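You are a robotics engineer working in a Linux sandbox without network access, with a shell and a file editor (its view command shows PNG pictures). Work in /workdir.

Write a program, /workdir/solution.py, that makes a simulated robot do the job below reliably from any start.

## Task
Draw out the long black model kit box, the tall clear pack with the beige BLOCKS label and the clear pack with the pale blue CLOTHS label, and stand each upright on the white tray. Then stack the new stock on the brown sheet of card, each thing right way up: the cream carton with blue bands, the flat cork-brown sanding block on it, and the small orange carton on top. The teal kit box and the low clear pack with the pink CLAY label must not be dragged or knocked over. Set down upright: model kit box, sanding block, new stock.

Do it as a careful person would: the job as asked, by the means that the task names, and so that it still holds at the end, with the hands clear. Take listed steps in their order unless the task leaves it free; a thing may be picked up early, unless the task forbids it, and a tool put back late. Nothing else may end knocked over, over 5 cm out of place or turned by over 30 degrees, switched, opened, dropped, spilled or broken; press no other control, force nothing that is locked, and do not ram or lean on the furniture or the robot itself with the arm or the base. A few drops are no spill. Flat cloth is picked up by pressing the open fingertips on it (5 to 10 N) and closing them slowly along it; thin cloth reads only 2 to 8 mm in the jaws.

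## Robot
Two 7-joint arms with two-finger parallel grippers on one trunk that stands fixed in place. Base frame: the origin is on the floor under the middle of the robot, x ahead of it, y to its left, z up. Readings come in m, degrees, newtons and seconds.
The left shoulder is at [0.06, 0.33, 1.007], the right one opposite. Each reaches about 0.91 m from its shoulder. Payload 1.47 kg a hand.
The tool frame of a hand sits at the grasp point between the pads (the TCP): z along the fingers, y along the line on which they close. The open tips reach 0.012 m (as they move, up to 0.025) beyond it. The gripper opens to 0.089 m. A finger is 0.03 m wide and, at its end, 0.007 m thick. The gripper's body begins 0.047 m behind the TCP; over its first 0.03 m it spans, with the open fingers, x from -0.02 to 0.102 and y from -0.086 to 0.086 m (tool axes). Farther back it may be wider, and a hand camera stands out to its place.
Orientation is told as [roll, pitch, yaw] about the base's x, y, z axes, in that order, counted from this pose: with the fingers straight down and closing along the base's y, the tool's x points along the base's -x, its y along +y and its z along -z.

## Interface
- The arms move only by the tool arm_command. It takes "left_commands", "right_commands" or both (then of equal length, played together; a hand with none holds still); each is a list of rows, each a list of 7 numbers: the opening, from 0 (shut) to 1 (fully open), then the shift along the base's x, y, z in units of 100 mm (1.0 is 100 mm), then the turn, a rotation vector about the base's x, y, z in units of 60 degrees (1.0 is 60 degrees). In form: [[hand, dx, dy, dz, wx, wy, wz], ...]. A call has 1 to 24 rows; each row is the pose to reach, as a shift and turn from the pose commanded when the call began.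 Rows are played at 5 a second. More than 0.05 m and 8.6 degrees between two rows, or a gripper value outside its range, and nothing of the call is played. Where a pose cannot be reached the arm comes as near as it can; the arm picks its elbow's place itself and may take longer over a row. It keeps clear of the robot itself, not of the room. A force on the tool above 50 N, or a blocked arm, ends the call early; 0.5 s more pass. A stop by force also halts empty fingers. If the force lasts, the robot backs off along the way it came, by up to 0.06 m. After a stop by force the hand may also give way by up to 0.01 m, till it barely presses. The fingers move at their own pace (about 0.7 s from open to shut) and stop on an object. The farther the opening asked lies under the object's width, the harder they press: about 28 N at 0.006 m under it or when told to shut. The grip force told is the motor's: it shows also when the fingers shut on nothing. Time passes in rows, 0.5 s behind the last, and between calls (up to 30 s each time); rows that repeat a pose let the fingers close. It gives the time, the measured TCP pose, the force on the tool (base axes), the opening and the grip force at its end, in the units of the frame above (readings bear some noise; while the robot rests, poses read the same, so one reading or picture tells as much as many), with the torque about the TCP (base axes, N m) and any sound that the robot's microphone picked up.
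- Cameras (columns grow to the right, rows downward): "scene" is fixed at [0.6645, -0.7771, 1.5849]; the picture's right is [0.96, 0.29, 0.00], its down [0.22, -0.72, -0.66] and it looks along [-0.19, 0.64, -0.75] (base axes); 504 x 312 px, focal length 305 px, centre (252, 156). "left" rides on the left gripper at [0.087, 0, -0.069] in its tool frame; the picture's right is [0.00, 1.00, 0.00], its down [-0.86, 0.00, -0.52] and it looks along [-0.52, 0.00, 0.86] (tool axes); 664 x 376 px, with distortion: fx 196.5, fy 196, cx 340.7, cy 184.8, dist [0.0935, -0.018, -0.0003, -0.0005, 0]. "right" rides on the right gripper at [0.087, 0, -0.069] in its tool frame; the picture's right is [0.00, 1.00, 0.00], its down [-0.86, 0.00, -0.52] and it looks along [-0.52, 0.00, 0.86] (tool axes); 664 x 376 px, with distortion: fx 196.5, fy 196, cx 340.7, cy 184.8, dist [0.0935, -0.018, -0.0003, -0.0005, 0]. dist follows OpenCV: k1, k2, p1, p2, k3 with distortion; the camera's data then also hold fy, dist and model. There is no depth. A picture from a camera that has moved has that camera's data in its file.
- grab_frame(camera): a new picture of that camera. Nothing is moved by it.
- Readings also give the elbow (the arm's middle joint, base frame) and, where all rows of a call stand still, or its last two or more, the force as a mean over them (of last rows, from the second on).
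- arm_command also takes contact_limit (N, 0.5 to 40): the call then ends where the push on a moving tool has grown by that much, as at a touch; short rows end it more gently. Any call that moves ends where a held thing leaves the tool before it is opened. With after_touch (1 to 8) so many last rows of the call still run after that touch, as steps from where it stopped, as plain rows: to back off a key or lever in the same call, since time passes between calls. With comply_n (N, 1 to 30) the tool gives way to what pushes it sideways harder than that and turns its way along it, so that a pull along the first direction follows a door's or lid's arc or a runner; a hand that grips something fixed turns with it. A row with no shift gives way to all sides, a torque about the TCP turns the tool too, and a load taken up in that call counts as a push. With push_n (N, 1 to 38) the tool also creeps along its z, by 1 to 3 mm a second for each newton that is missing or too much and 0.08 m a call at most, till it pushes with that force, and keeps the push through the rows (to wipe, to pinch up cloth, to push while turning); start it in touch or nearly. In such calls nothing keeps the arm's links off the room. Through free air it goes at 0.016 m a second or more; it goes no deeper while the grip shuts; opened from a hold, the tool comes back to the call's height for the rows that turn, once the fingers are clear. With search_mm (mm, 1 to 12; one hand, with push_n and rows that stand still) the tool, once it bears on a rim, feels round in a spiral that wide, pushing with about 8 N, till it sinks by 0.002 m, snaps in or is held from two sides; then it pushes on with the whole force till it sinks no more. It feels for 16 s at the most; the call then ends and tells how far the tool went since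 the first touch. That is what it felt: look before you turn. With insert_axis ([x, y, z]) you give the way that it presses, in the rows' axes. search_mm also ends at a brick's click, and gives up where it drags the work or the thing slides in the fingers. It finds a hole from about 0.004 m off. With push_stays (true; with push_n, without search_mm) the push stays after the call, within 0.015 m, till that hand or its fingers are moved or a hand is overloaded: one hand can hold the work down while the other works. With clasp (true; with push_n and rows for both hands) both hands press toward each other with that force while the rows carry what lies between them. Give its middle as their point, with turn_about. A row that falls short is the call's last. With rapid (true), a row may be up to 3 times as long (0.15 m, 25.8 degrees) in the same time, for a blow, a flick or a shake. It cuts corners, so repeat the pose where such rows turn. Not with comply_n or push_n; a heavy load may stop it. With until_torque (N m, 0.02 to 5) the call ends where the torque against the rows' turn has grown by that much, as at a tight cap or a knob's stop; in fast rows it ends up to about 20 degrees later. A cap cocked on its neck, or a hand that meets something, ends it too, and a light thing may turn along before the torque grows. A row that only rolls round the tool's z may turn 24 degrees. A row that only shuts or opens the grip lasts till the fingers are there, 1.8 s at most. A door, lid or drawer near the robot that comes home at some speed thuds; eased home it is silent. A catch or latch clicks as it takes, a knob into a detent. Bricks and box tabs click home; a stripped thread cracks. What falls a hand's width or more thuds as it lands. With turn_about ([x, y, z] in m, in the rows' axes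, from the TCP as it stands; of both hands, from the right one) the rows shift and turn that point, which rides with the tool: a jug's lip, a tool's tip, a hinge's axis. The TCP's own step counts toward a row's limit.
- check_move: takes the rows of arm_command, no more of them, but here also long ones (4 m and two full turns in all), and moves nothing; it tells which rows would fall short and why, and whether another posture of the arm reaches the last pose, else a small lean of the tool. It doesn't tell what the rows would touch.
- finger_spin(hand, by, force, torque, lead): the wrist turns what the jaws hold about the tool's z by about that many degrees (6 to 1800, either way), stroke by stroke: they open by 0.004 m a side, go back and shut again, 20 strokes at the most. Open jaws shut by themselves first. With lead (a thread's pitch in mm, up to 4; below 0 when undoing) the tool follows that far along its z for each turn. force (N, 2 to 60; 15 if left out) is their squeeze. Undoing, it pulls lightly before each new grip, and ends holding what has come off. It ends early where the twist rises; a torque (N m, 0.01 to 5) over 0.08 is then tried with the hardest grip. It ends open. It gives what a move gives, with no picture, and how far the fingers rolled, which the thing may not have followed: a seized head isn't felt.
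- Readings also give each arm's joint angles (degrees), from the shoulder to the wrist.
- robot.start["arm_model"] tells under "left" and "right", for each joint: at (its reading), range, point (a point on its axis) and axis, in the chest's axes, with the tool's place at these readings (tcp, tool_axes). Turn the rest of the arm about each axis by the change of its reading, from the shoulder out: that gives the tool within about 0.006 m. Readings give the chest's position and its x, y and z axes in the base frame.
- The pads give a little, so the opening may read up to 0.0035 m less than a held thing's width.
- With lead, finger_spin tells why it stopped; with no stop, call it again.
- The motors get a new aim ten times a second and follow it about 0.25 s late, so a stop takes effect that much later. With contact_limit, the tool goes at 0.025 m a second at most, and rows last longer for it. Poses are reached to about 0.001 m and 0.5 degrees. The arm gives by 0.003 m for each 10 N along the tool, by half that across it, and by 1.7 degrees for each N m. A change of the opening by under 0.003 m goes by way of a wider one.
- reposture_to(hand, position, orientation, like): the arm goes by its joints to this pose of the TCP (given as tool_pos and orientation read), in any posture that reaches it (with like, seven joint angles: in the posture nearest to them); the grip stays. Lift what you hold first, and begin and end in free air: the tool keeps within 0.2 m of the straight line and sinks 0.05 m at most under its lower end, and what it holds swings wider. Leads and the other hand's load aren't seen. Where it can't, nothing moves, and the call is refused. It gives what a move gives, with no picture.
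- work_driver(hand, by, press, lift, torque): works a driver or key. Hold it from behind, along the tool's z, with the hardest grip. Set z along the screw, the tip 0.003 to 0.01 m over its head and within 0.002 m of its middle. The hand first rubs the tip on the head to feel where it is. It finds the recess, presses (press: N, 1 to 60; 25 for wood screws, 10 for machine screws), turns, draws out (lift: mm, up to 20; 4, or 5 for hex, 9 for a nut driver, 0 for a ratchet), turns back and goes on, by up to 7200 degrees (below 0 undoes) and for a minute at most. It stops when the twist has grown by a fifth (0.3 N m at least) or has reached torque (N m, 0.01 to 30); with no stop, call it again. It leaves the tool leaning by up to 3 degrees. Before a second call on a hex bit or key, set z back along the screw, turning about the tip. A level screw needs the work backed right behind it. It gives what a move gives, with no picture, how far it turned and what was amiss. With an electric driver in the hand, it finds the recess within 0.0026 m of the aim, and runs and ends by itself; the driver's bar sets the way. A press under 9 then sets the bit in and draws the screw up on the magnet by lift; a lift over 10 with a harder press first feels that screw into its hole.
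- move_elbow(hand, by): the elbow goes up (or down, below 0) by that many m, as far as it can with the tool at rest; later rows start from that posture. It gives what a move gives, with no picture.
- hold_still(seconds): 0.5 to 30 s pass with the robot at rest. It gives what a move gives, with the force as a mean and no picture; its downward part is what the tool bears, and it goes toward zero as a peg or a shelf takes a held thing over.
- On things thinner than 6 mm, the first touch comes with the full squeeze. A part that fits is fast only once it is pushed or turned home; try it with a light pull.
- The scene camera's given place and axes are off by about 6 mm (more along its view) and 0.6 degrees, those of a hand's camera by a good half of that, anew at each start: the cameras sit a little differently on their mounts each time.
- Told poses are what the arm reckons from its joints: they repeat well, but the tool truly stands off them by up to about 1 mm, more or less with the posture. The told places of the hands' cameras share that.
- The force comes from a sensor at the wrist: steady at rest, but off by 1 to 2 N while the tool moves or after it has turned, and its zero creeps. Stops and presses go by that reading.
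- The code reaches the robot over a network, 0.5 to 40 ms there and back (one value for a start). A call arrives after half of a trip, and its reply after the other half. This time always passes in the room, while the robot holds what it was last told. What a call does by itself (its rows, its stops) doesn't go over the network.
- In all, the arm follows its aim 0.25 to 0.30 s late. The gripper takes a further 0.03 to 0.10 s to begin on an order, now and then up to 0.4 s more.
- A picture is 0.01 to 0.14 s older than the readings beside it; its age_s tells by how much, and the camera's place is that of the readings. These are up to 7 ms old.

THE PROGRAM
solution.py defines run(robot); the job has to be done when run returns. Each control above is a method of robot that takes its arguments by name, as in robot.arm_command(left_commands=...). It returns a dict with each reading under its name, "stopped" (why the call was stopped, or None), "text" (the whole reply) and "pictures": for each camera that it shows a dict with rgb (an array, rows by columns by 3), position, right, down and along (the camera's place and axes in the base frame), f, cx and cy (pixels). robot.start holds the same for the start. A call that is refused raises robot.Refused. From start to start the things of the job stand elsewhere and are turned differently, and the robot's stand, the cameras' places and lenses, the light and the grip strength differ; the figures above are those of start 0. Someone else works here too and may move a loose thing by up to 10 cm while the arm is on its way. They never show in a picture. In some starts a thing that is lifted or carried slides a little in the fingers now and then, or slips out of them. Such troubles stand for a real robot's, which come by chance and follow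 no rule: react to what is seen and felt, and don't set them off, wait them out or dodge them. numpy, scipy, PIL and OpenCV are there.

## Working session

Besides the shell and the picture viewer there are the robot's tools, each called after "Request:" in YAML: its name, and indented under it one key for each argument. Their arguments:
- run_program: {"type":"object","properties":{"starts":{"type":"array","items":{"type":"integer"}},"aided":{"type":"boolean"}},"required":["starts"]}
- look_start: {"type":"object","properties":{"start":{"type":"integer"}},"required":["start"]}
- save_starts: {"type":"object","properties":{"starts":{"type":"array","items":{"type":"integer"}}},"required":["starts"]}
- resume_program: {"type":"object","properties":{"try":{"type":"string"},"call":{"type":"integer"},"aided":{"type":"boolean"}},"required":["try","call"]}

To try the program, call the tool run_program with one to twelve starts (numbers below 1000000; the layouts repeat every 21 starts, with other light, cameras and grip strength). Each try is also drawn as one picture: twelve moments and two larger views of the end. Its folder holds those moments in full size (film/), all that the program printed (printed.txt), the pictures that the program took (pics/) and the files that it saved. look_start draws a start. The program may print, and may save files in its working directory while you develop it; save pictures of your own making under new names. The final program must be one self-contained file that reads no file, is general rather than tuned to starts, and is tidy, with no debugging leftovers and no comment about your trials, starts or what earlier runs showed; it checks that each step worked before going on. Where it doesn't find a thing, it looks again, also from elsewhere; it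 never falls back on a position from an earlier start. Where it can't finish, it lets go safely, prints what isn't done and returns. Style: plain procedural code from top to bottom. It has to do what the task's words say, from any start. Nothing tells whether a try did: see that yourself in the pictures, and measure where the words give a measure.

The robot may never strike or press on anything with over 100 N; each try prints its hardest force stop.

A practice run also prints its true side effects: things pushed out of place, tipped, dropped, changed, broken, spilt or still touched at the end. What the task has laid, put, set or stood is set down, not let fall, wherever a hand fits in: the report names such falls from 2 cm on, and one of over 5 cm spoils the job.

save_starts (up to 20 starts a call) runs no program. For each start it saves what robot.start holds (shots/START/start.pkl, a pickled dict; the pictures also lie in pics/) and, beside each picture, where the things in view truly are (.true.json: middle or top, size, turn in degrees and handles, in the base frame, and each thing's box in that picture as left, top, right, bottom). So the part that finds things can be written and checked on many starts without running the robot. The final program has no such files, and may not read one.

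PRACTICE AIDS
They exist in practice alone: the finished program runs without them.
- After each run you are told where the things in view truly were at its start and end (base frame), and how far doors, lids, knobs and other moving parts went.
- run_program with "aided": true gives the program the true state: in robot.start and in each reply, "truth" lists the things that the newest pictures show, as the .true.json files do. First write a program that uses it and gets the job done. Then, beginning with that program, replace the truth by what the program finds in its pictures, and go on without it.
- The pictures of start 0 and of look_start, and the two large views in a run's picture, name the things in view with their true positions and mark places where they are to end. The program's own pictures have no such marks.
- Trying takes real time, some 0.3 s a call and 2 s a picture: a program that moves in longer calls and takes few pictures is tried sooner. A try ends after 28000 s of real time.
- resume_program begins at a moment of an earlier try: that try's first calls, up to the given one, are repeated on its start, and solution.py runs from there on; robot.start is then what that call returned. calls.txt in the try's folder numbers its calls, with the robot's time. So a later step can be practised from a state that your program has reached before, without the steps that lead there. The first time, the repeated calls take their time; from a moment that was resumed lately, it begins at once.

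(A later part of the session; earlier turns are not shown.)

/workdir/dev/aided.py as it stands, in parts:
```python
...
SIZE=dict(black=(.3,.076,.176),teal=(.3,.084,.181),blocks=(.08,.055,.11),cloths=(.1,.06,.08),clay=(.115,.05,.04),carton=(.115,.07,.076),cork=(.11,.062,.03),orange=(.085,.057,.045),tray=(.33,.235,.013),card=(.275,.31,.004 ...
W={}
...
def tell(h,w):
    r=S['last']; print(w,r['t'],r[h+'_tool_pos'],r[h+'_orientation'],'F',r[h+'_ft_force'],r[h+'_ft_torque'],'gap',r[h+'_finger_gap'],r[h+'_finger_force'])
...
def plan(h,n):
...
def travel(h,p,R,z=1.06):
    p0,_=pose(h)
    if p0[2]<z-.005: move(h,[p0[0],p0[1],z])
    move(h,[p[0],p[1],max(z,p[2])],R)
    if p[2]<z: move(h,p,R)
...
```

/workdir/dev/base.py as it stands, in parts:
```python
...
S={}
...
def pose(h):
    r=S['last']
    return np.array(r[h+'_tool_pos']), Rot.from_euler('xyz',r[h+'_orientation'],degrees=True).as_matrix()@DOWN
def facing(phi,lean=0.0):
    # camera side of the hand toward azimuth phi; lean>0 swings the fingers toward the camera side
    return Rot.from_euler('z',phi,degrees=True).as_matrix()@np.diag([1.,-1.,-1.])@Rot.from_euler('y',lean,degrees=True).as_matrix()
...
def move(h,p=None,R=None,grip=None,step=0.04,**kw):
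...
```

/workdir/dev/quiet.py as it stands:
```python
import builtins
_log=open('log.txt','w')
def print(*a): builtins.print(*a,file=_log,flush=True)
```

Request:
run_program:
  starts: [1,2,4,7,8,11,14,16,19]
  aided: true

```text
start 1: the program ran to its end; ended at 227 s after 171 calls; force stops 0; side effects: none; picture: runs/005_start1/film.png
truly, at the start (base frame, m): model kit box middle [0.52, 0.022, 0.892], turned -90.0 degrees; drying tray middle [0.56, -0.311, 0.806], turned 0.0 degrees; sanding block pack middle [0.484, -0.08, 0.859], turned 71.0 degrees; cloth pack middle [0.612, -0.083, 0.844], turned 0.0 degrees; putty box middle [0.545, 0.29, 0.838], turned -89.0 degrees; cardboard sheet middle [0.55, 0.0, 0.802], turned 0.0 degrees; sanding block middle [0.643, 0.267, 0.815], turned -88.0 degrees; sanding sponge pack middle [0.506, 0.495, 0.822], turned 168.0 degrees; model kit box middle [0.58, 0.105, 0.894], turned -90.0 degrees; clay pack middle [0.52, -0.166, 0.823], turned 0.0 degrees
truly, at the end (base frame, m): model kit box middle [0.561, -0.373, 0.892], turned -90.0 degrees; drying tray middle [0.56, -0.311, 0.806], turned 0.0 degrees; sanding block pack middle [0.63, -0.243, 0.859], turned 90.0 degrees; cloth pack middle [0.499, -0.243, 0.844], turned -90.0 degrees; putty box middle [0.53, -0.045, 0.842], turned 0.0 degrees; cardboard sheet middle [0.55, 0.0, 0.802], turned 0.0 degrees; sanding block middle [0.531, -0.045, 0.895], turned 180.0 degrees; sanding sponge pack middle [0.531, -0.044, 0.932], turned 90.0 degrees; model kit box middle [0.58, 0.105, 0.894], turned -90.0 degrees; clay pack middle [0.52, -0.166, 0.823], turned 0.0 degrees; support raft middle [0.45, -0.55, 0.812], turned -90.0 degrees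; printed hull middle [0.55, -0.6, 0.815], turned -90.0 degrees; turret print middle [0.79, 0.032, 0.921], turned -90.0 degrees; cockpit print middle [0.79, -0.03, 0.918], turned -90.0 degrees; loaded build plate middle [0.79, 0.0, 0.856], turned -90.0 degrees
truly, parts that move: curing chamber door turns from 0 (shut) to 115 (open) degrees: 0 at the start, 0 to 0 on the way, 0 at the end

start 2: the program ran to its end; ended at 241 s after 200 calls; force stops 2, the hardest at 68 N; side effects: sand pack was dropped, not set down; picture: runs/005_start2/film.png
truly, at the start (base frame, m): model kit box middle [0.47, -0.028, 0.892], turned -90.0 degrees; drying tray middle [0.51, -0.361, 0.806], turned 0.0 degrees; sanding block pack middle [0.455, -0.096, 0.859], turned -90.0 degrees; cloth pack middle [0.465, -0.156, 0.844], turned -90.0 degrees; putty box middle [0.532, 0.433, 0.838], turned -67.0 degrees; cardboard sheet middle [0.5, -0.05, 0.802], turned 0.0 degrees; sanding block middle [0.544, 0.175, 0.815], turned 8.0 degrees; sanding sponge pack middle [0.42, 0.235, 0.822], turned 29.0 degrees; model kit box middle [0.53, 0.055, 0.894], turned -90.0 degrees; clay pack middle [0.47, -0.215, 0.823], turned 0.0 degrees; cockpit print middle [0.74, -0.08, 0.918], turned -90.0 degrees
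truly, at the end (base frame, m): model kit box middle [0.511, -0.423, 0.892], turned -90.0 degrees; drying tray middle [0.51, -0.361, 0.806], turned 0.0 degrees; sanding block pack middle [0.58, -0.293, 0.859], turned -90.0 degrees; cloth pack middle [0.45, -0.293, 0.844], turned -90.0 degrees; putty box middle [0.481, -0.094, 0.842], turned -1.0 degrees; cardboard sheet middle [0.501, -0.05, 0.802], turned -1.0 degrees; sanding block middle [0.554, 0.144, 0.815], turned 5.0 degrees; sanding sponge pack middle [0.554, 0.144, 0.852], turned 90.0 degrees; model kit box middle [0.535, 0.057, 0.894], turned -91.0 degrees; clay pack middle [0.47, -0.216, 0.823], turned 0.0 degrees; support raft middle [0.4, -0.6, 0.812], turned -90.0 degrees; printed hull middle [0.5, -0.65, 0.815], turned -90.0 degrees; turret print middle [0.74, -0.018, 0.921], turned -90.0 degrees; cockpit print middle [0.74, -0.08, 0.918], turned -90.0 degrees; loaded build plate middle [0.74, -0.05, 0.856], turned -90.0 degrees
truly, parts that move: curing chamber door turns from 0 (shut) to 115 (open) degrees: 0 at the start, 0 to 0 on the way, 0 at the end

start 4: the program ran to its end; ended at 216 s after 171 calls; force stops 0; side effects: none; picture: runs/005_start4/film.png
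truly, at the start (base frame, m): model kit box middle [0.47, 0.022, 0.892], turned -90.0 degrees; drying tray middle [0.51, -0.311, 0.806], turned 0.0 degrees; sanding block pack middle [0.455, -0.046, 0.859], turned -90.0 degrees; cloth pack middle [0.577, -0.08, 0.844], turned -84.0 degrees; putty box middle [0.54, 0.23, 0.838], turned 161.0 degrees; cardboard sheet middle [0.5, 0.0, 0.802], turned 0.0 degrees; sanding block middle [0.557, 0.406, 0.815], turned 49.0 degrees; sanding sponge pack middle [0.483, 0.572, 0.822], turned 176.0 degrees; model kit box middle [0.53, 0.105, 0.894], turned -90.0 degrees; clay pack middle [0.47, -0.164, 0.823], turned 1.0 degrees; cockpit print middle [0.74, -0.03, 0.918], turned -90.0 degrees; turret print middle [0.74, 0.032, 0.921], turned -90.0 degrees; loaded build plate middle [0.74, 0.0, 0.856], turned -90.0 degrees
truly, at the end (base frame, m): model kit box middle [0.509, -0.372, 0.892], turned -90.0 degrees; drying tray middle [0.51, -0.311, 0.806], turned 0.0 degrees; sanding block pack middle [0.58, -0.244, 0.859], turned -90.0 degrees; cloth pack middle [0.45, -0.242, 0.844], turned -90.0 degrees; putty box middle [0.48, -0.043, 0.842], turned 180.0 degrees; cardboard sheet middle [0.5, 0.0, 0.802], turned 0.0 degrees; sanding block middle [0.48, -0.044, 0.895], turned 0.0 degrees; sanding sponge pack middle [0.48, -0.044, 0.932], turned 90.0 degrees; model kit box middle [0.53, 0.105, 0.894], turned -90.0 degrees; clay pack middle [0.47, -0.164, 0.823], turned 1.0 degrees; support raft middle [0.4, -0.55, 0.812], turned -90.0 degrees; printed hull middle [0.5, -0.6, 0.815], turned -90.0 degrees; turret print middle [0.74, 0.032, 0.921], turned -90.0 degrees; cockpit print middle [0.74, -0.03, 0.918], turned -90.0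 degrees; loaded build plate middle [0.74, 0.0, 0.856], turned -90.0 degrees
truly, parts that move: curing chamber door turns from 0 (shut) to 115 (open) degrees: 0 at the start, 0 to 0 on the way, 0 at the end

start 7: the program crashed; ended at 77 s after 58 calls; force stops 0; side effects: none; picture: runs/005_start7/film.png
truly, at the start (base frame, m): model kit box middle [0.57, -0.028, 0.892], turned -90.0 degrees; drying tray middle [0.61, -0.361, 0.806], turned 0.0 degrees; sanding block pack middle [0.692, -0.155, 0.859], turned -134.0 degrees; cloth pack middle [0.565, -0.156, 0.844], turned -90.0 degrees; putty box middle [0.48, 0.214, 0.838], turned 87.0 degrees; cardboard sheet middle [0.6, -0.05, 0.802], turned 0.0 degrees; sanding block middle [0.618, 0.207, 0.815], turned 167.0 degrees; sanding sponge pack middle [0.564, 0.465, 0.822], turned 70.0 degrees; model kit box middle [0.63, 0.055, 0.894], turned -90.0 degrees; clay pack middle [0.57, -0.216, 0.823], turned 0.0 degrees; support raft middle [0.5, -0.6, 0.812], turned -90.0 degrees
truly, at the end (base frame, m): model kit box middle [0.61, -0.423, 0.892], turned -90.0 degrees; drying tray middle [0.61, -0.361, 0.806], turned 0.0 degrees; sanding block pack middle [0.692, -0.155, 0.859], turned -134.0 degrees; cloth pack middle [0.565, -0.156, 0.844], turned -90.0 degrees; putty box middle [0.48, 0.214, 0.838], turned 87.0 degrees; cardboard sheet middle [0.6, -0.05, 0.802], turned 0.0 degrees; sanding block middle [0.618, 0.207, 0.815], turned 167.0 degrees; sanding sponge pack middle [0.564, 0.465, 0.822], turned 70.0 degrees; model kit box middle [0.63, 0.055, 0.894], turned -90.0 degrees; clay pack middle [0.57, -0.216, 0.823], turned 0.0 degrees; cockpit print middle [0.84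, -0.08, 0.918], turned -90.0 degrees; loaded build plate middle [0.84, -0.05, 0.856], turned -90.0 degrees; turret print middle [0.84, -0.018, 0.921], turned -90.0 degrees; printed cockpit middle [0.77, 0.42, 0.812], turned -90.0 degrees; printed cockpit middle [0.82, 0.16, 0.814], turned -70.0 degrees; printed collar middle [0.77, 0.51, 0.813], turned -50.0 degrees
truly, parts that move: curing chamber door turns from 0 (shut) to 115 (open) degrees: 0 at the start, 0 to 0 on the way, 0 at the end
Traceback (most recent call last):
  File "solution.py", line 152, in run
    try: job()
         ~~~^^
  File "solution.py", line 183, in job
    if pick(h,n) and place(h,n,t[:2]+[dx,.068],.803,0,.89 if n=='blocks' else .914): break
       ~~~~^^^^^
  File "solution.py", line 146, in pick
    move(h,p,step=.005,contact_limit=6); tell(h,'at'); see(h,'at '+n)
    ~~~~^^^^^^^^^^^^^^^^^^^^^^^^^^^^^^^
  File "solution.py", line 33, in move
    r=note(S['robot'].arm_command(**{h+'_commands':[[float(v) for v in x] for x in rows]},**kw))
           ~~~~~~~~~~~~~~~~~~~~~~^^^^^^^^^^^^^^^^^^^^^^^^^^^^^^^^^^^^^^^^^^^^^^^^^^^^^^^^^^^^^^
Refused: row 1 steps farther than a row can; nothing moved

start 8: the program ran to its end; ended at 215 s after 171 calls; force stops 0; side effects: none; picture: runs/005_start8/film.png
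truly, at the start (base frame, m): model kit box middle [0.47, -0.028, 0.892], turned -90.0 degrees; drying tray middle [0.51, -0.361, 0.806], turned 0.0 degrees; sanding block pack middle [0.455, -0.096, 0.859], turned -90.0 degrees; cloth pack middle [0.465, -0.156, 0.844], turned -90.0 degrees; putty box middle [0.377, 0.21, 0.838], turned -95.0 degrees; cardboard sheet middle [0.5, -0.05, 0.802], turned 0.0 degrees; sanding block middle [0.554, 0.189, 0.815], turned -10.0 degrees; sanding sponge pack middle [0.432, 0.406, 0.822], turned 25.0 degrees; model kit box middle [0.53, 0.055, 0.894], turned -90.0 degrees; clay pack middle [0.47, -0.215, 0.823], turned 0.0 degrees; printed cockpit middle [0.72, 0.16, 0.814], turned -70.0 degrees; printed turret middle [0.72, 0.24, 0.817], turned -70.0 degrees; steel parts tray middle [0.72, 0.2, 0.81], turned -88.0 degrees; turret print middle [0.74, -0.018, 0.921], turned -90.0 degrees; printed cockpit middle [0.67, 0.42, 0.812], turned -90.0 degrees; loaded build plate middle [0.74, -0.05, 0.856], turned -90.0 degrees
truly, at the end (base frame, m): model kit box middle [0.509, -0.423, 0.892], turned -90.0 degrees; drying tray middle [0.51, -0.361, 0.806], turned 0.0 degrees; sanding block pack middle [0.58, -0.293, 0.859], turned -90.0 degrees; cloth pack middle [0.451, -0.293, 0.844], turned -90.0 degrees; putty box middle [0.48, -0.094, 0.842], turned 180.0 degrees; cardboard sheet middle [0.5, -0.05, 0.802], turned 0.0 degrees; sanding block middle [0.479, -0.094, 0.895], turned 0.0 degrees; sanding sponge pack middle [0.479, -0.095, 0.932], turned 90.0 degrees; model kit box middle [0.53, 0.055, 0.894], turned -90.0 degrees; clay pack middle [0.47, -0.215, 0.823], turned 0.0 degrees; support raft middle [0.4, -0.6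, 0.812], turned -90.0 degrees; printed hull middle [0.5, -0.65, 0.815], turned -90.0 degrees; turret print middle [0.74, -0.018, 0.921], turned -90.0 degrees; cockpit print middle [0.74, -0.08, 0.918], turned -90.0 degrees; loaded build plate middle [0.74, -0.05, 0.856], turned -90.0 degrees
truly, parts that move: curing chamber door turns from 0 (shut) to 115 (open) degrees: 0 at the start, 0 to 0 on the way, 0 at the end

start 11: the program ran to its end; ended at 211 s after 171 calls; force stops 0; side effects: none; picture: runs/005_start11/film.png
truly, at the start (base frame, m): model kit box middle [0.57, -0.028, 0.892], turned -90.0 degrees; drying tray middle [0.61, -0.361, 0.806], turned 0.0 degrees; sanding block pack middle [0.555, -0.096, 0.859], turned -90.0 degrees; cloth pack middle [0.565, -0.156, 0.844], turned -90.0 degrees; putty box middle [0.537, 0.184, 0.838], turned 11.0 degrees; cardboard sheet middle [0.6, -0.05, 0.802], turned 0.0 degrees; sanding block middle [0.684, 0.274, 0.815], turned 67.0 degrees; sanding sponge pack middle [0.59, 0.469, 0.822], turned 121.0 degrees; model kit box middle [0.63, 0.055, 0.894], turned -90.0 degrees; clay pack middle [0.57, -0.215, 0.823], turned 0.0 degrees
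truly, at the end (base frame, m): model kit box middle [0.611, -0.423, 0.892], turned -90.0 degrees; drying tray middle [0.61, -0.361, 0.806], turned 0.0 degrees; sanding block pack middle [0.681, -0.293, 0.859], turned -90.0 degrees; cloth pack middle [0.551, -0.293, 0.844], turned -90.0 degrees; putty box middle [0.58, -0.095, 0.842], turned 0.0 degrees; cardboard sheet middle [0.6, -0.05, 0.802], turned 0.0 degrees; sanding block middle [0.581, -0.096, 0.895], turned 0.0 degrees; sanding sponge pack middle [0.579, -0.095, 0.932], turned 90.0 degrees; model kit box middle [0.63, 0.055, 0.894], turned -90.0 degrees; clay pack middle [0.57, -0.215, 0.823], turned 0.0 degrees; support raft middle [0.5, -0.6, 0.812], turned -90.0 degrees; turret print middle [0.84, -0.018, 0.921], turned -90.0 degrees; cockpit print middle [0.84, -0.08, 0.918], turned -90.0 degrees; loaded build plate middle [0.84, -0.05, 0.856], turned -90.0 degrees; printed hull middle [0.6, -0.65, 0.815], turned -90.0 degrees
truly, parts that move: curing chamber door turns from 0 (shut) to 115 (open) degrees: 0 at the start, 0 to 0 on the way, 0 at the end

start 14: the program ran to its end; ended at 246 s after 208 calls; force stops 0; side effects: sand pack broken; sand pack was dropped, not set down; picture: runs/005_start14/film.png
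truly, at the start (base frame, m): model kit box middle [0.57, 0.072, 0.892], turned -90.0 degrees; drying tray middle [0.61, -0.261, 0.806], turned 0.0 degrees; sanding block pack middle [0.555, 0.004, 0.859], turned -90.0 degrees; cloth pack middle [0.565, -0.056, 0.844], turned -90.0 degrees; putty box middle [0.525, 0.511, 0.838], turned -11.0 degrees; cardboard sheet middle [0.6, 0.05, 0.802], turned 0.0 degrees; sanding block middle [0.67, 0.256, 0.815], turned -5.0 degrees; sanding sponge pack middle [0.664, 0.627, 0.822], turned -112.0 degrees; model kit box middle [0.63, 0.155, 0.894], turned -90.0 degrees; clay pack middle [0.57, -0.115, 0.823], turned 0.0 degrees
truly, at the end (base frame, m): model kit box middle [0.609, -0.323, 0.892], turned -90.0 degrees; drying tray middle [0.61, -0.261, 0.806], turned 0.0 degrees; sanding block pack middle [0.68, -0.193, 0.859], turned -90.0 degrees; cloth pack middle [0.55, -0.194, 0.844], turned -90.0 degrees; putty box middle [0.581, 0.006, 0.842], turned 0.0 degrees; cardboard sheet middle [0.6, 0.05, 0.802], turned 0.0 degrees; sanding block middle [0.67, 0.256, 0.815], turned -5.0 degrees; sanding sponge pack middle [0.666, 0.255, 0.852], turned -83.0 degrees; model kit box middle [0.63, 0.156, 0.894], turned -91.0 degrees; clay pack middle [0.57, -0.115, 0.823], turned 0.0 degrees; support raft middle [0.5, -0.5, 0.812], turned -90.0 degrees; printed hull middle [0.6, -0.55, 0.815], turned -90.0 degrees; turret print middle [0.84, 0.082, 0.921], turned -90.0 degrees; cockpit print middle [0.84, 0.02, 0.918], turned -90.0 degrees; loaded build plate middle [0.84, 0.05, 0.856], turned -90.0 degrees
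truly, parts that move: curing chamber door turns from 0 (shut) to 115 (open) degrees: 0 at the start, 0 to 0 on the way, 0 at the end

start 16: the program ran to its end; ended at 218 s after 172 calls; force stops 0; side effects: none; picture: runs/005_start16/film.png
truly, at the start (base frame, m): model kit box middle [0.52, 0.022, 0.892], turned -90.0 degrees; drying tray middle [0.56, -0.311, 0.806], turned 0.0 degrees; sanding block pack middle [0.653, -0.095, 0.859], turned -11.0 degrees; cloth pack middle [0.472, -0.073, 0.844], turned -79.0 degrees; putty box middle [0.448, 0.354, 0.838], turned -147.0 degrees; cardboard sheet middle [0.55, 0.0, 0.802], turned 0.0 degrees; sanding block middle [0.617, 0.311, 0.815], turned -122.0 degrees; sanding sponge pack middle [0.431, 0.545, 0.822], turned 31.0 degrees; model kit box middle [0.58, 0.105, 0.894], turned -90.0 degrees; clay pack middle [0.52, -0.166, 0.823], turned 0.0 degrees; printed cockpit middle [0.72, 0.47, 0.812], turned -90.0 degrees; printed turret middle [0.77, 0.29, 0.817], turned -70.0 degrees; steel parts tray middle [0.77, 0.25, 0.81], turned -88.0 degrees; printed cockpit middle [0.77, 0.21, 0.814], turned -70.0 degrees; cockpit print middle [0.79, -0.03, 0.918], turned -90.0 degrees; support raft middle [0.81, 0.4, 0.808], turned -25.0 degrees
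truly, at the end (base frame, m): model kit box middle [0.561, -0.372, 0.892], turned -90.0 degrees; drying tray middle [0.56, -0.311, 0.806], turned 0.0 degrees; sanding block pack middle [0.63, -0.243, 0.859], turned -90.0 degrees; cloth pack middle [0.5, -0.244, 0.844], turned -90.0 degrees; putty box middle [0.53, -0.046, 0.842], turned -180.0 degrees; cardboard sheet middle [0.55, 0.0, 0.802], turned 0.0 degrees; sanding block middle [0.53, -0.045, 0.895], turned -180.0 degrees; sanding sponge pack middle [0.53, -0.045, 0.932], turned 90.0 degrees; model kit box middle [0.58, 0.105, 0.894], turned -90.0 degrees; clay pack middle [0.52, -0.166, 0.823], turned 0.0 degrees; support raft middle [0.45, -0.55, 0.812], turned -90.0 degrees; printed hull middle [0.55, -0.6, 0.815], turned -90.0 degrees; turret print middle [0.79, 0.032, 0.921], turned -90.0 degrees; cockpit print middle [0.79, -0.03, 0.918], turned -90.0 degrees; loaded build plate middle [0.79, 0.0, 0.856], turned -90.0 degrees
truly, parts that move: curing chamber door turns from 0 (shut) to 115 (open) degrees: 0 at the start, 0 to 0 on the way, 0 at the end

start 19: the program ran to its end; ended at 230 s after 187 calls; force stops 0; side effects: none; picture: runs/005_start19/film.png
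truly, at the start (base frame, m): model kit box middle [0.47, 0.072, 0.892], turned -90.0 degrees; drying tray middle [0.51, -0.261, 0.806], turned 0.0 degrees; sanding block pack middle [0.592, -0.049, 0.859], turned -90.0 degrees; cloth pack middle [0.465, -0.056, 0.844], turned -90.0 degrees; putty box middle [0.481, 0.531, 0.838], turned -173.0 degrees; cardboard sheet middle [0.5, 0.05, 0.802], turned 0.0 degrees; sanding block middle [0.516, 0.332, 0.815], turned 150.0 degrees; sanding sponge pack middle [0.39, 0.283, 0.822], turned 7.0 degrees; model kit box middle [0.53, 0.155, 0.894], turned -90.0 degrees; clay pack middle [0.47, -0.118, 0.823], turned 0.0 degrees; turret print middle [0.74, 0.082, 0.921], turned -90.0 degrees; printed cockpit middle [0.72, 0.26, 0.814], turned -70.0 degrees; steel parts tray middle [0.72, 0.3, 0.81], turned -88.0 degrees; printed turret middle [0.72, 0.34, 0.817], turned -70.0 degrees; cockpit print middle [0.74, 0.02, 0.918], turned -90.0 degrees; loaded build plate middle [0.74, 0.05, 0.856], turned -90.0 degrees
truly, at the end (base frame, m): model kit box middle [0.51, -0.323, 0.892], turned -90.0 degrees; drying tray middle [0.51, -0.261, 0.806], turned 0.0 degrees; sanding block pack middle [0.58, -0.194, 0.859], turned -90.0 degrees; cloth pack middle [0.45, -0.194, 0.844], turned -90.0 degrees; putty box middle [0.481, 0.006, 0.842], turned 180.0 degrees; cardboard sheet middle [0.5, 0.05, 0.802], turned 0.0 degrees; sanding block middle [0.481, 0.005, 0.895], turned -180.0 degrees; sanding sponge pack middle [0.481, 0.004, 0.932], turned -90.0 degrees; model kit box middle [0.53, 0.155, 0.894], turned -90.0 degrees; clay pack middle [0.47, -0.118, 0.823], turned 0.0 degrees; support raft middle [0.4, -0.5, 0.812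], turned -90.0 degrees; printed hull middle [0.5, -0.55, 0.815], turned -90.0 degrees; turret print middle [0.74, 0.082, 0.921], turned -90.0 degrees; cockpit print middle [0.74, 0.02, 0.918], turned -90.0 degrees; loaded build plate middle [0.74, 0.05, 0.856], turned -90.0 degrees; masking tape middle [0.64, -0.525, 0.809], turned -90.0 degrees
truly, parts that move: curing chamber door turns from 0 (shut) to 115 (open) degrees: 0 at the start, 0 to 0 on the way, 0 at the end; kitchen scale tare button slides from 0 (shut) to 2 (open) mm: -0 at the start, -0 to -0 on the way, -0 at the end
```

```bash
cd /workdir; grep -E "LOST|TIPPED|extra|odd|real|T pic" runs/*/log.txt | cut -c1-250; grep -h stopped runs/*/log.txt | sed 's/row [0-9]*//' | sort | uniq -c
```

```text
runs/005_start1/log.txt:real 361.3414697647095
runs/005_start11/log.txt:real 340.60328221321106
runs/005_start14/log.txt:LOST cork
runs/005_start14/log.txt:LOST cork
runs/005_start14/log.txt:LOST cork
runs/005_start14/log.txt:   extra {'heard': 'crack'}
runs/005_start14/log.txt:LOST orange
runs/005_start14/log.txt:   extra {'heard': 'thud'}
runs/005_start14/log.txt:real 426.5926983356476
runs/005_start16/log.txt:real 359.95394229888916
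runs/005_start19/log.txt:   extra {'heard': 'thud'}
runs/005_start19/log.txt:LOST carton
runs/005_start19/log.txt:real 379.320871591568
runs/005_start2/log.txt:LOST cork
runs/005_start2/log.txt:   extra {'stops so far': '1, the hardest at 50 N'}
runs/005_start2/log.txt:   extra {'stops so far': '1, the hardest at 50 N'}
runs/005_start2/log.txt:   extra {'stops so far': '1, the hardest at 50 N'}
runs/005_start2/log.txt:LOST cork
runs/005_start2/log.txt:   extra {'stops so far': '1, the hardest at 50 N'}
runs/005_start2/log.txt:   extra {'stops so far': '1, the hardest at 50 N'}
runs/005_start2/log.txt:   extra {'stops so far': '1, the hardest at 50 N'}
runs/005_start2/log.txt:   extra {'stops so far': '1, the hardest at 50 N'}
runs/005_start2/log.txt:   extra {'stops so far': '1, the hardest at 50 N'}
runs/005_start2/log.txt:   extra {'stops so far': '2, the hardest at 68 N'}
runs/005_start2/log.txt:   extra {'stops so far': '2, the hardest at 68 N'}
runs/005_start2/log.txt:   extra {'stops so far': '2, the hardest at 68 N'}
runs/005_start2/log.txt:   extra {'stops so far': '2, the hardest at 68 N'}
runs/005_start2/log.txt:   extra {'stops so far': '2, the hardest at 68 N'}
runs/005_start2/log.txt:   extra {'stops so far': '2, the hardest at 68 N'}
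runs/005_start2/log.txt:   extra {'stops so far': '2, the hardest at 68 N'}
runs/005_start2/log.txt:   extra {'stops so far': '2, the hardest at 68 N'}
runs/005_start2/log.txt:   extra {'stops so far': '2, the hardest at 68 N'}
runs/005_start2/log.txt:   extra {'stops so far': '2, the hardest at 68 N'}
runs/005_start2/log.txt:   extra {'stops so far': '2, the hardest at 68 N'}
runs/005_start2/log.txt:   extra {'stops so far': '2, the hardest at 68 N'}
runs/005_start2/log.txt:   extra {'stops so far': '2, the hardest at 68 N'}
runs/005_start2/log.txt:   extra {'stops so far': '2, the hardest at 68 N'}
runs/005_start2/log.txt:   extra {'stops so far': '2, the hardest at 68 N'}
runs/005_start2/log.txt:   extra {'stops so far': '2, the hardest at 68 N'}
runs/005_start2/log.txt:   extra {'stops so far': '2, the hardest at 68 N'}
runs/005_start2/log.txt:   extra {'stops so far': '2, the hardest at 68 N'}
runs/005_start2/log.txt:   extra {'stops so far': '2, the hardest at 68 N'}
runs/005_start2/log.txt:   extra {'stops so far': '2, the hardest at 68 N'}
runs/005_start2/log.txt:   extra {'stops so far': '2, the hardest at 68 N'}
runs/005_start2/log.txt:   extra {'stops so far': '2, the hardest at 68 N'}
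runs/005_start2/log.txt:   extra {'stops so far': '2, the hardest at 68 N'}
runs/005_start2/log.txt:   extra {'stops so far': '2, the hardest at 68 N'}
runs/005_start2/log.txt:   extra {'heard': 'thud', 'stops so far': '2, the hardest at 68 N'}
runs/005_start2/log.txt:   extra {'stops so far': '2, the hardest at 68 N'}
runs/005_start2/log.txt:   extra {'stops so far': '2, the hardest at 68 N'}
runs/005_start2/log.txt:   extra {'stops so far': '2, the hardest at 68 N'}
runs/005_start2/log.txt:   extra {'stops so far': '2, the hardest at 68 N'}
runs/005_start2/log.txt:real 420.4578664302826
runs/005_start4/log.txt:real 348.8566982746124
runs/005_start7/log.txt:real 123.70987391471863
runs/005_start8/log.txt:real 363.0148949623108
     27 stopped stopped in  (left hand): the force on the tool changed by as much as was asked; the commanded pose now lies on the row's line, as far along as the tool got
      1 stopped stopped in  (left hand): the force on the tool passed its limit at 50 N (the readings are from after the stop); the commanded pose is now the measured one
      1 stopped stopped in  (left hand): the force on the tool passed its limit at 68 N (the readings are from after the stop); the commanded pose is now the measured one
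      3 stopped stopped in  (left hand): the held thing left the tool; the commanded pose is now the measured one
     34 stopped stopped in  (right hand): the force on the tool changed by as much as was asked; the commanded pose now lies on the row's line, as far along as the tool got
```

```bash
cd /workdir; f(){ grep -v "stops so far" | cut -c1-150; }; grep -A14 "plan cork" runs/005_start2/log.txt | head -16 | f; echo; grep -A12 "plan cork" runs/005_start14/log.txt | head -13| f; grep -A18 "plan orange" runs/005_start14/log.txt | head -16 | f; echo; grep -A16 "plan carton" runs/005_start19/log.txt | head -16 | f; tail -3 runs/005_start7/log.txt; grep -A3 "plan carton" runs/005_start11/log.txt | f; grep -A3 "plan cork" runs/005_start8/log.txt | f
```

```text
plan cork [0.544 0.175 0.827] (0.08, np.float64(0.006979042735661287), np.float64(0.023), -12, 0)
at 159.4 [0.5426, 0.1745, 0.8265] [12.1, 0.1, -171.8] F [-0.1, -0.3, 0.1] [0.06, -0.01, 0.01] gap 0.0801 0.1
   T mv cork [0.545, 0.172, 0.815] 8.0 0
shut 161.1 [0.5428, 0.1747, 0.8273] [12.2, 0.2, -171.8] F [0.2, 0.0, -0.1] [-0.02, 0.02, 0.0] gap 0.066 22.1
   T mv cork [0.546, 0.17, 0.815] 8.0 0
   T mv cork [0.554, 0.142, 0.815] 6.0 0
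lifted 163.4 [0.5462, 0.1754, 0.8543] [12.5, 0.2, -171.8] F [0.3, 0.5, 9.3] [0.0, 0.09, 0.01] gap 0.0 17.9
LOST cork
lost 164.5 [0.5462, 0.1753, 0.8542] [12.4, 0.2, -171.8] F [0.4, 0.7, 9.4] [-0.01, 0.1, 0.0] gap 0.0 18.2
plan cork [0.566 0.143 0.827] (0.08, np.float64(-0.024789755768073754), np.float64(0.023), -12, 0.012)
stopped stopped in row 4 (left hand): the force on the tool passed its limit at 50 N (the readings are from after the stop); the commanded pose is now
stopped stopped in row 2 (left hand): the force on the tool changed by as much as was asked; the commanded pose now lies on the row's line, as far alo
at 172.4 [0.5667, 0.1426, 0.9908] [12.3, 0.1, -174.3] F [0.3, -0.1, 0.8] [-0.01, 0.06, -0.02] gap 0.0804 0.7
   T mv teal [0.53, 0.074, 0.9] 0.0 12

plan cork [0.658 0.257 0.827] (0.08, np.float64(-0.010977337479584785), np.float64(0.023), -12, -0.012)
   T mv teal [0.63, 0.151, 0.896] 0.0 3
stopped stopped in row 3 (left hand): the force on the tool changed by as much as was asked; the commanded pose now lies on the row's line, as far alo
at 157.1 [0.6584, 0.2577, 0.8737] [12.1, 0.2, 174.8] F [0.9, 1.0, 0.3] [-0.1, 0.09, 0.02] gap 0.0797 0.0
   T mv teal [0.63, 0.155, 0.894] 0.0 0
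shut 158.5 [0.6583, 0.2577, 0.8733] [11.8, 0.3, 174.8] F [0.0, -0.1, 0.2] [0.03, 0.0, 0.0] gap 0.0 21.3
LOST cork
lost 159.7 [0.6583, 0.2578, 0.8734] [11.8, 0.3, 174.8] F [0.1, -0.4, 0.1] [0.06, 0.02, -0.01] gap 0.0 22.0
plan cork [0.658 0.257 0.827] (0.08, np.float64(-0.010977337479584785), np.float64(0.023), -12, -0.012)
   T mv teal [0.63, 0.151, 0.896] 0.0 3
stopped stopped in row 3 (left hand): the force on the tool changed by as much as was asked; the commanded pose now lies on the row's line, as far alo
at 168.0 [0.6582, 0.2583, 0.8765] [12.2, 0.0, 174.9] F [0.5, 1.1, 0.2] [-0.09, 0.03, 0.04] gap 0.0797 0.0
   T mv teal [0.63, 0.155, 0.894] 0.0 0
plan orange [0.664 0.627 0.828] (0.075, np.float64(0.2615250949145623), np.float64(0.038), 0, 0)
at 198.9 [0.6642, 0.6268, 0.8261] [-0.1, 3.0, 162.7] F [0.0, 0.0, 0.2] [-0.01, -0.01, 0.01] gap 0.0748 0.0
   T mv orange [0.664, 0.628, 0.822] -19.0 0
   extra {'heard': 'crack'}
shut 200.7 [0.6641, 0.6269, 0.8275] [0.0, 3.1, 162.6] F [0.1, 0.1, 2.3] [-0.06, -0.01, -0.01] gap 0.0524 25.5
   T mv orange [0.664, 0.627, 0.841] -19.0 0
lifted 203.0 [0.6643, 0.6261, 0.8468] [-0.1, 3.0, 162.6] F [0.1, -0.1, 0.0] [0.02, 0.01, 0.0] gap 0.0524 25.0
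   T mv orange [0.664, 0.628, 0.822] -18.0 0
stopped stopped in row 9 (left hand): the held thing left the tool; the commanded pose is now the measured one
up 205.8 [0.6637, 0.628, 1.0251] [0.0, 3.3, 162.7] F [-0.1, -0.2, -0.1] [0.03, -0.02, 0.01] gap 0.0 15.5
LOST orange
lost 206.9 [0.6639, 0.6279, 1.0248] [-0.1, 3.3, 162.7] F [0.0, -0.1, 0.3] [0.02, 0.0, 0.0] gap 0.0 14.9
plan orange [0.664 0.628 0.828] (0.075, np.float64(0.2615585381347291), np.float64(0.038), 0, 0)
   T mv orange [0.682, 0.58, 0.822] -17.0 0
plan orange [0.682 0.58  0.828] (0.075, np.float64(0.21626828496941913), np.float64(0.038), 0, 0)
at 222.8 [0.6819, 0.5801, 0.8276] [-0.3, 3.0, 165.0] F [-0.3, 0.1, 0.1] [-0.01, -0.04, 0.0] gap 0.0745 0.0

plan carton [0.481 0.531 0.842] (0.08800000000000001, np.float64(0.08550707384899338), np.float64(0.052), 0, 0)
at 129.7 [0.4805, 0.5304, 0.8414] [0.0, -0.4, -172.9] F [0.1, 0.3, -0.2] [-0.05, 0.01, 0.0] gap 0.089 0.1
shut 131.4 [0.4804, 0.531, 0.8424] [0.0, -0.3, -172.9] F [0.4, -0.2, -0.3] [0.01, 0.05, -0.01] gap 0.0688 20.8
   T mv carton [0.481, 0.531, 0.852] -173.0 0
lifted 133.7 [0.4804, 0.5304, 0.8617] [0.0, -0.3, -172.9] F [0.2, -0.1, -1.5] [0.01, 0.03, 0.0] gap 0.0685 20.8
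   T mv carton [0.48, 0.532, 0.838] -173.0 0
   extra {'heard': 'thud'}
stopped stopped in row 9 (left hand): the held thing left the tool; the commanded pose is now the measured one
up 136.4 [0.4808, 0.5317, 1.0629] [0.2, -0.2, -172.8] F [0.4, -0.2, -0.2] [0.03, 0.05, 0.0] gap 0.0 17.0
LOST carton
lost 137.6 [0.4808, 0.5316, 1.0627] [0.2, -0.3, -172.8] F [0.3, -0.2, -0.4] [0.03, 0.05, 0.0] gap 0.0 16.4
plan carton [0.48  0.532 0.842] (0.08800000000000001, np.float64(0.08663061778732942), np.float64(0.052), 0, 0)
at 148.1 [0.48, 0.5322, 0.8425] [0.0, -0.2, -172.9] F [0.1, -0.5, -0.2] [0.07, 0.01, 0.0] gap 0.089 0.1
shut 149.8 [0.4801, 0.5322, 0.8428] [0.0, -0.2, -172.9] F [-0.3, -0.1, 0.0] [0.04, -0.11, -0.01] gap 0.0685 20.9
lifted 152.7 [0.4803, 0.5321, 0.8629] [-0.1, -0.1, -172.9] F [-0.6, -0.2, 0.1] [-0.03, -0.04, 0.01] gap 0.0688 20.5
   T mv carton [0.48, 0.532, 1.038] -173.0 0
open 67.6 [0.5911, -0.4235, 0.9459] [-0.2, 0.1, 180.0] F [-0.1, 0.2, 0.0] [-0.03, -0.01, 0.0] gap 0.0888 0.1
plan blocks [ 0.692 -0.155  0.884] (0.073, np.float64(0.029715657115943192), np.float64(0.052), 0, 0)
real 123.70987391471863
plan carton [0.537 0.184 0.842] (0.08800000000000001, np.float64(0.0073094877278786635), np.float64(0.052), -6, 0)
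at 130.0 [0.5367, 0.1842, 0.8417] [5.9, -0.2, -169.1] F [0.0, 0.2, 0.2] [0.0, -0.02, -0.01] gap 0.0887 0.1
   T mv carton [0.537, 0.183, 0.84] 11.0 3
shut 131.6 [0.5367, 0.184, 0.8427] [5.6, 0.0, -169.1] F [-0.5, 0.1, 2.9] [0.1, 0.0, 0.0] gap 0.0705 19.2
plan cork [0.554 0.189 0.827] (0.08, np.float64(0.007394559449132962), np.float64(0.023), 0, 0)
at 161.0 [0.5533, 0.1903, 0.8261] [-0.2, -0.2, 170.3] F [0.1, 0.1, 0.0] [-0.02, 0.01, 0.0] gap 0.0797 0.1
shut 162.5 [0.5533, 0.1902, 0.8263] [-0.2, -0.1, 170.3] F [0.2, 0.4, -0.6] [-0.05, 0.02, 0.0] gap 0.062 27.6
   T mv cork [0.554, 0.19, 0.835] -10.0 0
```

View /workdir/runs/005_start14/film.png

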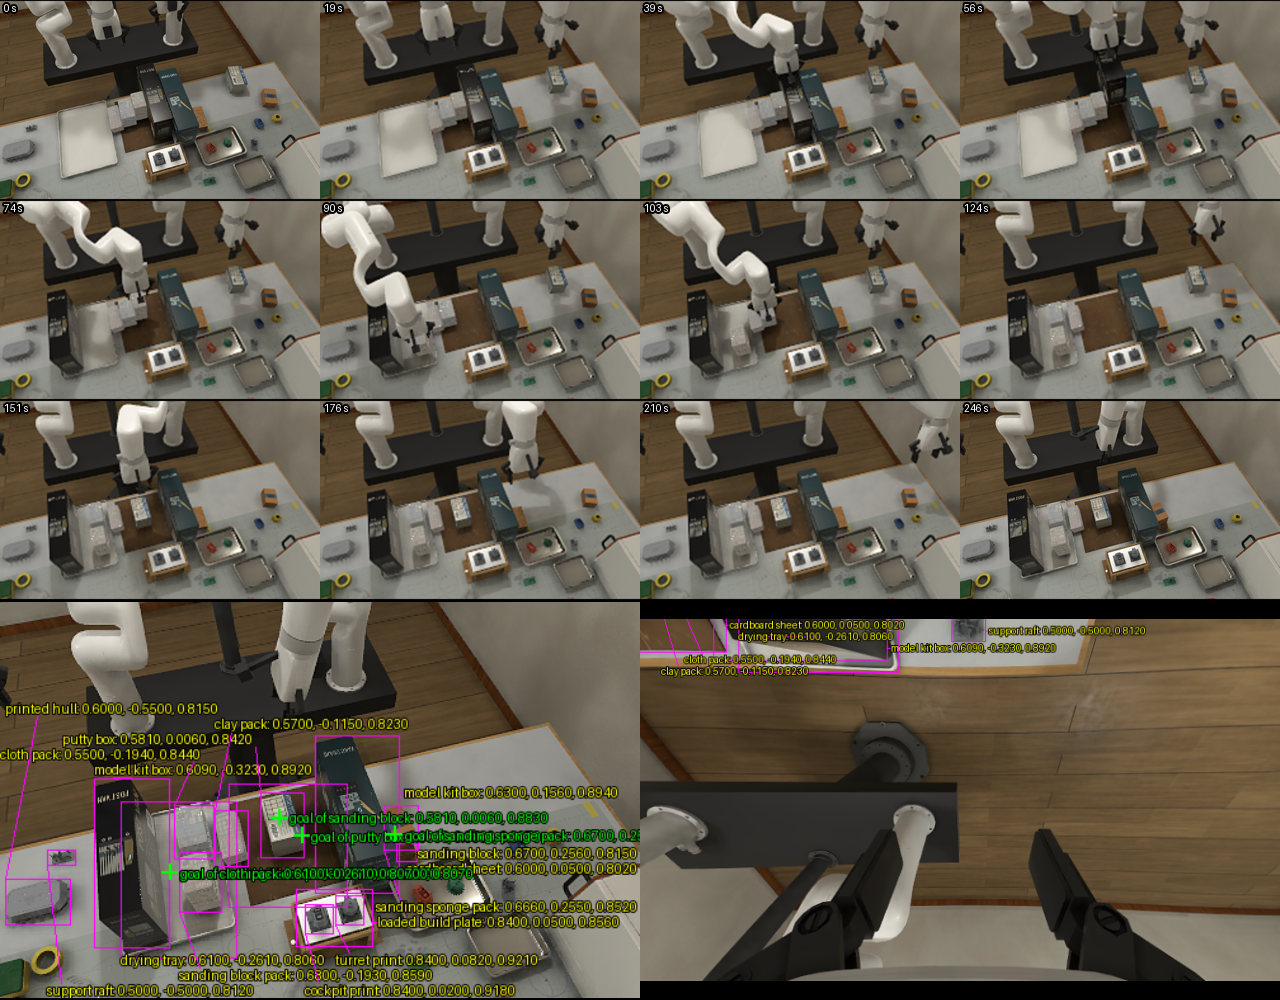

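```bash
cd /workdir; cat > dev/t1.py <<'E'
def job():
    h='left'; n='cork'; o=W[n]
    S[h]=0.55
    R=facing(90,-5); p=o['p']+[0,.008,0]
    travel(h,[p[0],p[1],.875],R); tell(h,'pre')
    move(h,[p[0],p[1],.845],R,step=.003,contact_limit=3); tell(h,'touch')
    q=pose(h)[0]
    move(h,q,R,push_n=6); tell(h,'push')
    move(h,pose(h)[0]+[0,.05,0],R,step=.005,push_n=6); tell(h,'drag')
    move(h,pose(h)[0]+[0,0,.05],R)
    for n in('orange','carton','cork'):
        p,R,gap=plan(h,n); S[h]=gap/.089
        travel(h,[p[0],p[1],.93],R,.95); move(h,p,R,step=.005,contact_limit=6); tell(h,'at')
        w=SIZE[n][1]
        for d in(0,.002,.003,.004,.005):
            move(h,p,R,grip=(w+.004)/.089)
            move(h,p,R,grip=(w-d)/.089); r=S['last']; print(n,d,r['left_finger_gap'],r['left_finger_force'])
        move(h,p,R,grip=gap/.089)
E
cat dev/quiet.py dev/base.py dev/aided.py dev/t1.py > solution.py
```

```text
(no output)
```

Request:
run_program:
  starts: [14,2,35]
  aided: true

```text
start 14: the program ran to its end; ended at 85 s after 52 calls; force stops 0; side effects: none; picture: runs/006_start14/film.png
truly, at the start (base frame, m): model kit box middle [0.57, 0.072, 0.892], turned -90.0 degrees; drying tray middle [0.61, -0.261, 0.806], turned 0.0 degrees; sanding block pack middle [0.555, 0.004, 0.859], turned -90.0 degrees; cloth pack middle [0.565, -0.056, 0.844], turned -90.0 degrees; putty box middle [0.525, 0.511, 0.838], turned -11.0 degrees; cardboard sheet middle [0.6, 0.05, 0.802], turned 0.0 degrees; sanding block middle [0.67, 0.256, 0.815], turned -5.0 degrees; sanding sponge pack middle [0.664, 0.627, 0.822], turned -112.0 degrees; model kit box middle [0.63, 0.155, 0.894], turned -90.0 degrees; clay pack middle [0.57, -0.115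, 0.823], turned 0.0 degrees
truly, at the end (base frame, m): model kit box middle [0.57, 0.072, 0.892], turned -90.0 degrees; drying tray middle [0.61, -0.261, 0.806], turned 0.0 degrees; sanding block pack middle [0.555, 0.004, 0.859], turned -90.0 degrees; cloth pack middle [0.565, -0.056, 0.844], turned -90.0 degrees; putty box middle [0.524, 0.512, 0.838], turned -11.0 degrees; cardboard sheet middle [0.6, 0.05, 0.802], turned 0.0 degrees; sanding block middle [0.674, 0.299, 0.815], turned -6.0 degrees; sanding sponge pack middle [0.664, 0.628, 0.822], turned -112.0 degrees; model kit box middle [0.63, 0.155, 0.894], turned -90.0 degrees; clay pack middle [0.57, -0.115, 0.823], turned 0.0 degrees; steel parts tray middle [0.82, 0.3, 0.81], turned -88.0 degrees; printed cockpit middle [0.82, 0.26, 0.814], turned -70.0 degrees; printed turret middle [0.82, 0.34, 0.817], turned -70.0 degrees; support raft middle [0.86, 0.45, 0.808], turned -25.0 degrees; printed cockpit middle [0.77, 0.52, 0.812], turned -90.0 degrees; turret print middle [0.84, 0.082, 0.921], turned -90.0 degrees
truly, parts that move: curing chamber door turns from 0 (shut) to 115 (open) degrees: 0 at the start, 0 to 0 on the way, 0 at the end; curing chamber start button slides from 0 (shut) to 2 (open) mm: -0 at the start, -0 to -0 on the way, -0 at the end; top drawer slides from 0 (shut) to 340 (open) mm: 0 at the start, 0 to 0 on the way, 0 at the end

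start 2: the program ran to its end; ended at 83 s after 52 calls; force stops 0; side effects: none; picture: runs/006_start2/film.png
truly, at the start (base frame, m): model kit box middle [0.47, -0.028, 0.892], turned -90.0 degrees; drying tray middle [0.51, -0.361, 0.806], turned 0.0 degrees; sanding block pack middle [0.455, -0.096, 0.859], turned -90.0 degrees; cloth pack middle [0.465, -0.156, 0.844], turned -90.0 degrees; putty box middle [0.532, 0.433, 0.838], turned -67.0 degrees; cardboard sheet middle [0.5, -0.05, 0.802], turned 0.0 degrees; sanding block middle [0.544, 0.175, 0.815], turned 8.0 degrees; sanding sponge pack middle [0.42, 0.235, 0.822], turned 29.0 degrees; model kit box middle [0.53, 0.055, 0.894], turned -90.0 degrees; clay pack middle [0.47, -0.215, 0.823], turned 0.0 degrees; cockpit print middle [0.74, -0.08, 0.918], turned -90.0 degrees
truly, at the end (base frame, m): model kit box middle [0.47, -0.028, 0.892], turned -90.0 degrees; drying tray middle [0.51, -0.361, 0.806], turned 0.0 degrees; sanding block pack middle [0.455, -0.096, 0.859], turned -90.0 degrees; cloth pack middle [0.465, -0.156, 0.844], turned -90.0 degrees; putty box middle [0.532, 0.433, 0.838], turned -67.0 degrees; cardboard sheet middle [0.5, -0.05, 0.802], turned 0.0 degrees; sanding block middle [0.546, 0.216, 0.815], turned 8.0 degrees; sanding sponge pack middle [0.421, 0.235, 0.822], turned 29.0 degrees; model kit box middle [0.53, 0.055, 0.894], turned -90.0 degrees; clay pack middle [0.47, -0.215, 0.823], turned 0.0 degrees; steel parts tray middle [0.72, 0.2, 0.81], turned -88.0 degrees; printed turret middle [0.72, 0.24, 0.817], turned -70.0 degrees; printed cockpit middle [0.72, 0.16, 0.814], turned -70.0 degrees; printed cockpit middle [0.67, 0.42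, 0.812], turned -90.0 degrees; support raft middle [0.76, 0.35, 0.808], turned -25.0 degrees; turret print middle [0.74, -0.018, 0.921], turned -90.0 degrees
truly, parts that move: curing chamber door turns from 0 (shut) to 115 (open) degrees: 0 at the start, 0 to 0 on the way, 0 at the end; curing chamber start button slides from 0 (shut) to 2 (open) mm: -0 at the start, -0 to -0 on the way, -0 at the end

start 35: the program ran to its end; ended at 84 s after 52 calls; force stops 0; side effects: none; picture: runs/006_start35/film.png
truly, at the start (base frame, m): model kit box middle [0.57, 0.072, 0.892], turned -90.0 degrees; drying tray middle [0.61, -0.261, 0.806], turned 0.0 degrees; sanding block pack middle [0.555, 0.004, 0.859], turned -90.0 degrees; cloth pack middle [0.565, -0.056, 0.844], turned -90.0 degrees; putty box middle [0.525, 0.511, 0.838], turned -11.0 degrees; cardboard sheet middle [0.6, 0.05, 0.802], turned 0.0 degrees; sanding block middle [0.67, 0.256, 0.815], turned -5.0 degrees; sanding sponge pack middle [0.664, 0.627, 0.822], turned -113.0 degrees; model kit box middle [0.63, 0.155, 0.894], turned -90.0 degrees; clay pack middle [0.57, -0.115, 0.823], turned 0.0 degrees; cockpit print middle [0.84, 0.02, 0.918], turned -90.0 degrees; turret print middle [0.84, 0.082, 0.921], turned -90.0 degrees; loaded build plate middle [0.84, 0.05, 0.856], turned -90.0 degrees
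truly, at the end (base frame, m): model kit box middle [0.57, 0.072, 0.892], turned -90.0 degrees; drying tray middle [0.61, -0.261, 0.806], turned 0.0 degrees; sanding block pack middle [0.555, 0.004, 0.859], turned -90.0 degrees; cloth pack middle [0.565, -0.056, 0.844], turned -90.0 degrees; putty box middle [0.528, 0.511, 0.838], turned -11.0 degrees; cardboard sheet middle [0.6, 0.05, 0.802], turned 0.0 degrees; sanding block middle [0.672, 0.297, 0.815], turned -6.0 degrees; sanding sponge pack middle [0.664, 0.628, 0.822], turned -113.0 degrees; model kit box middle [0.63, 0.155, 0.894], turned -90.0 degrees; clay pack middle [0.57, -0.115, 0.823], turned 0.0 degrees; steel parts tray middle [0.82, 0.3, 0.81], turned -88.0 degrees; printed cockpit middle [0.82, 0.26, 0.814], turned -70.0 degrees; printed turret middle [0.82, 0.34, 0.817], turned -70.0 degrees; support raft middle [0.86, 0.45, 0.808], turned -25.0 degrees; printed cockpit middle [0.77, 0.52, 0.812], turned -90.0 degrees; turret print middle [0.84, 0.082, 0.921], turned -90.0 degrees
truly, parts that move: curing chamber door turns from 0 (shut) to 115 (open) degrees: 0 at the start, 0 to 0 on the way, 0 at the end; curing chamber start button slides from 0 (shut) to 2 (open) mm: -0 at the start, -0 to -0 on the way, -0 at the end; top drawer slides from 0 (shut) to 340 (open) mm: 0 at the start, 0 to 0 on the way, 0 at the end
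```

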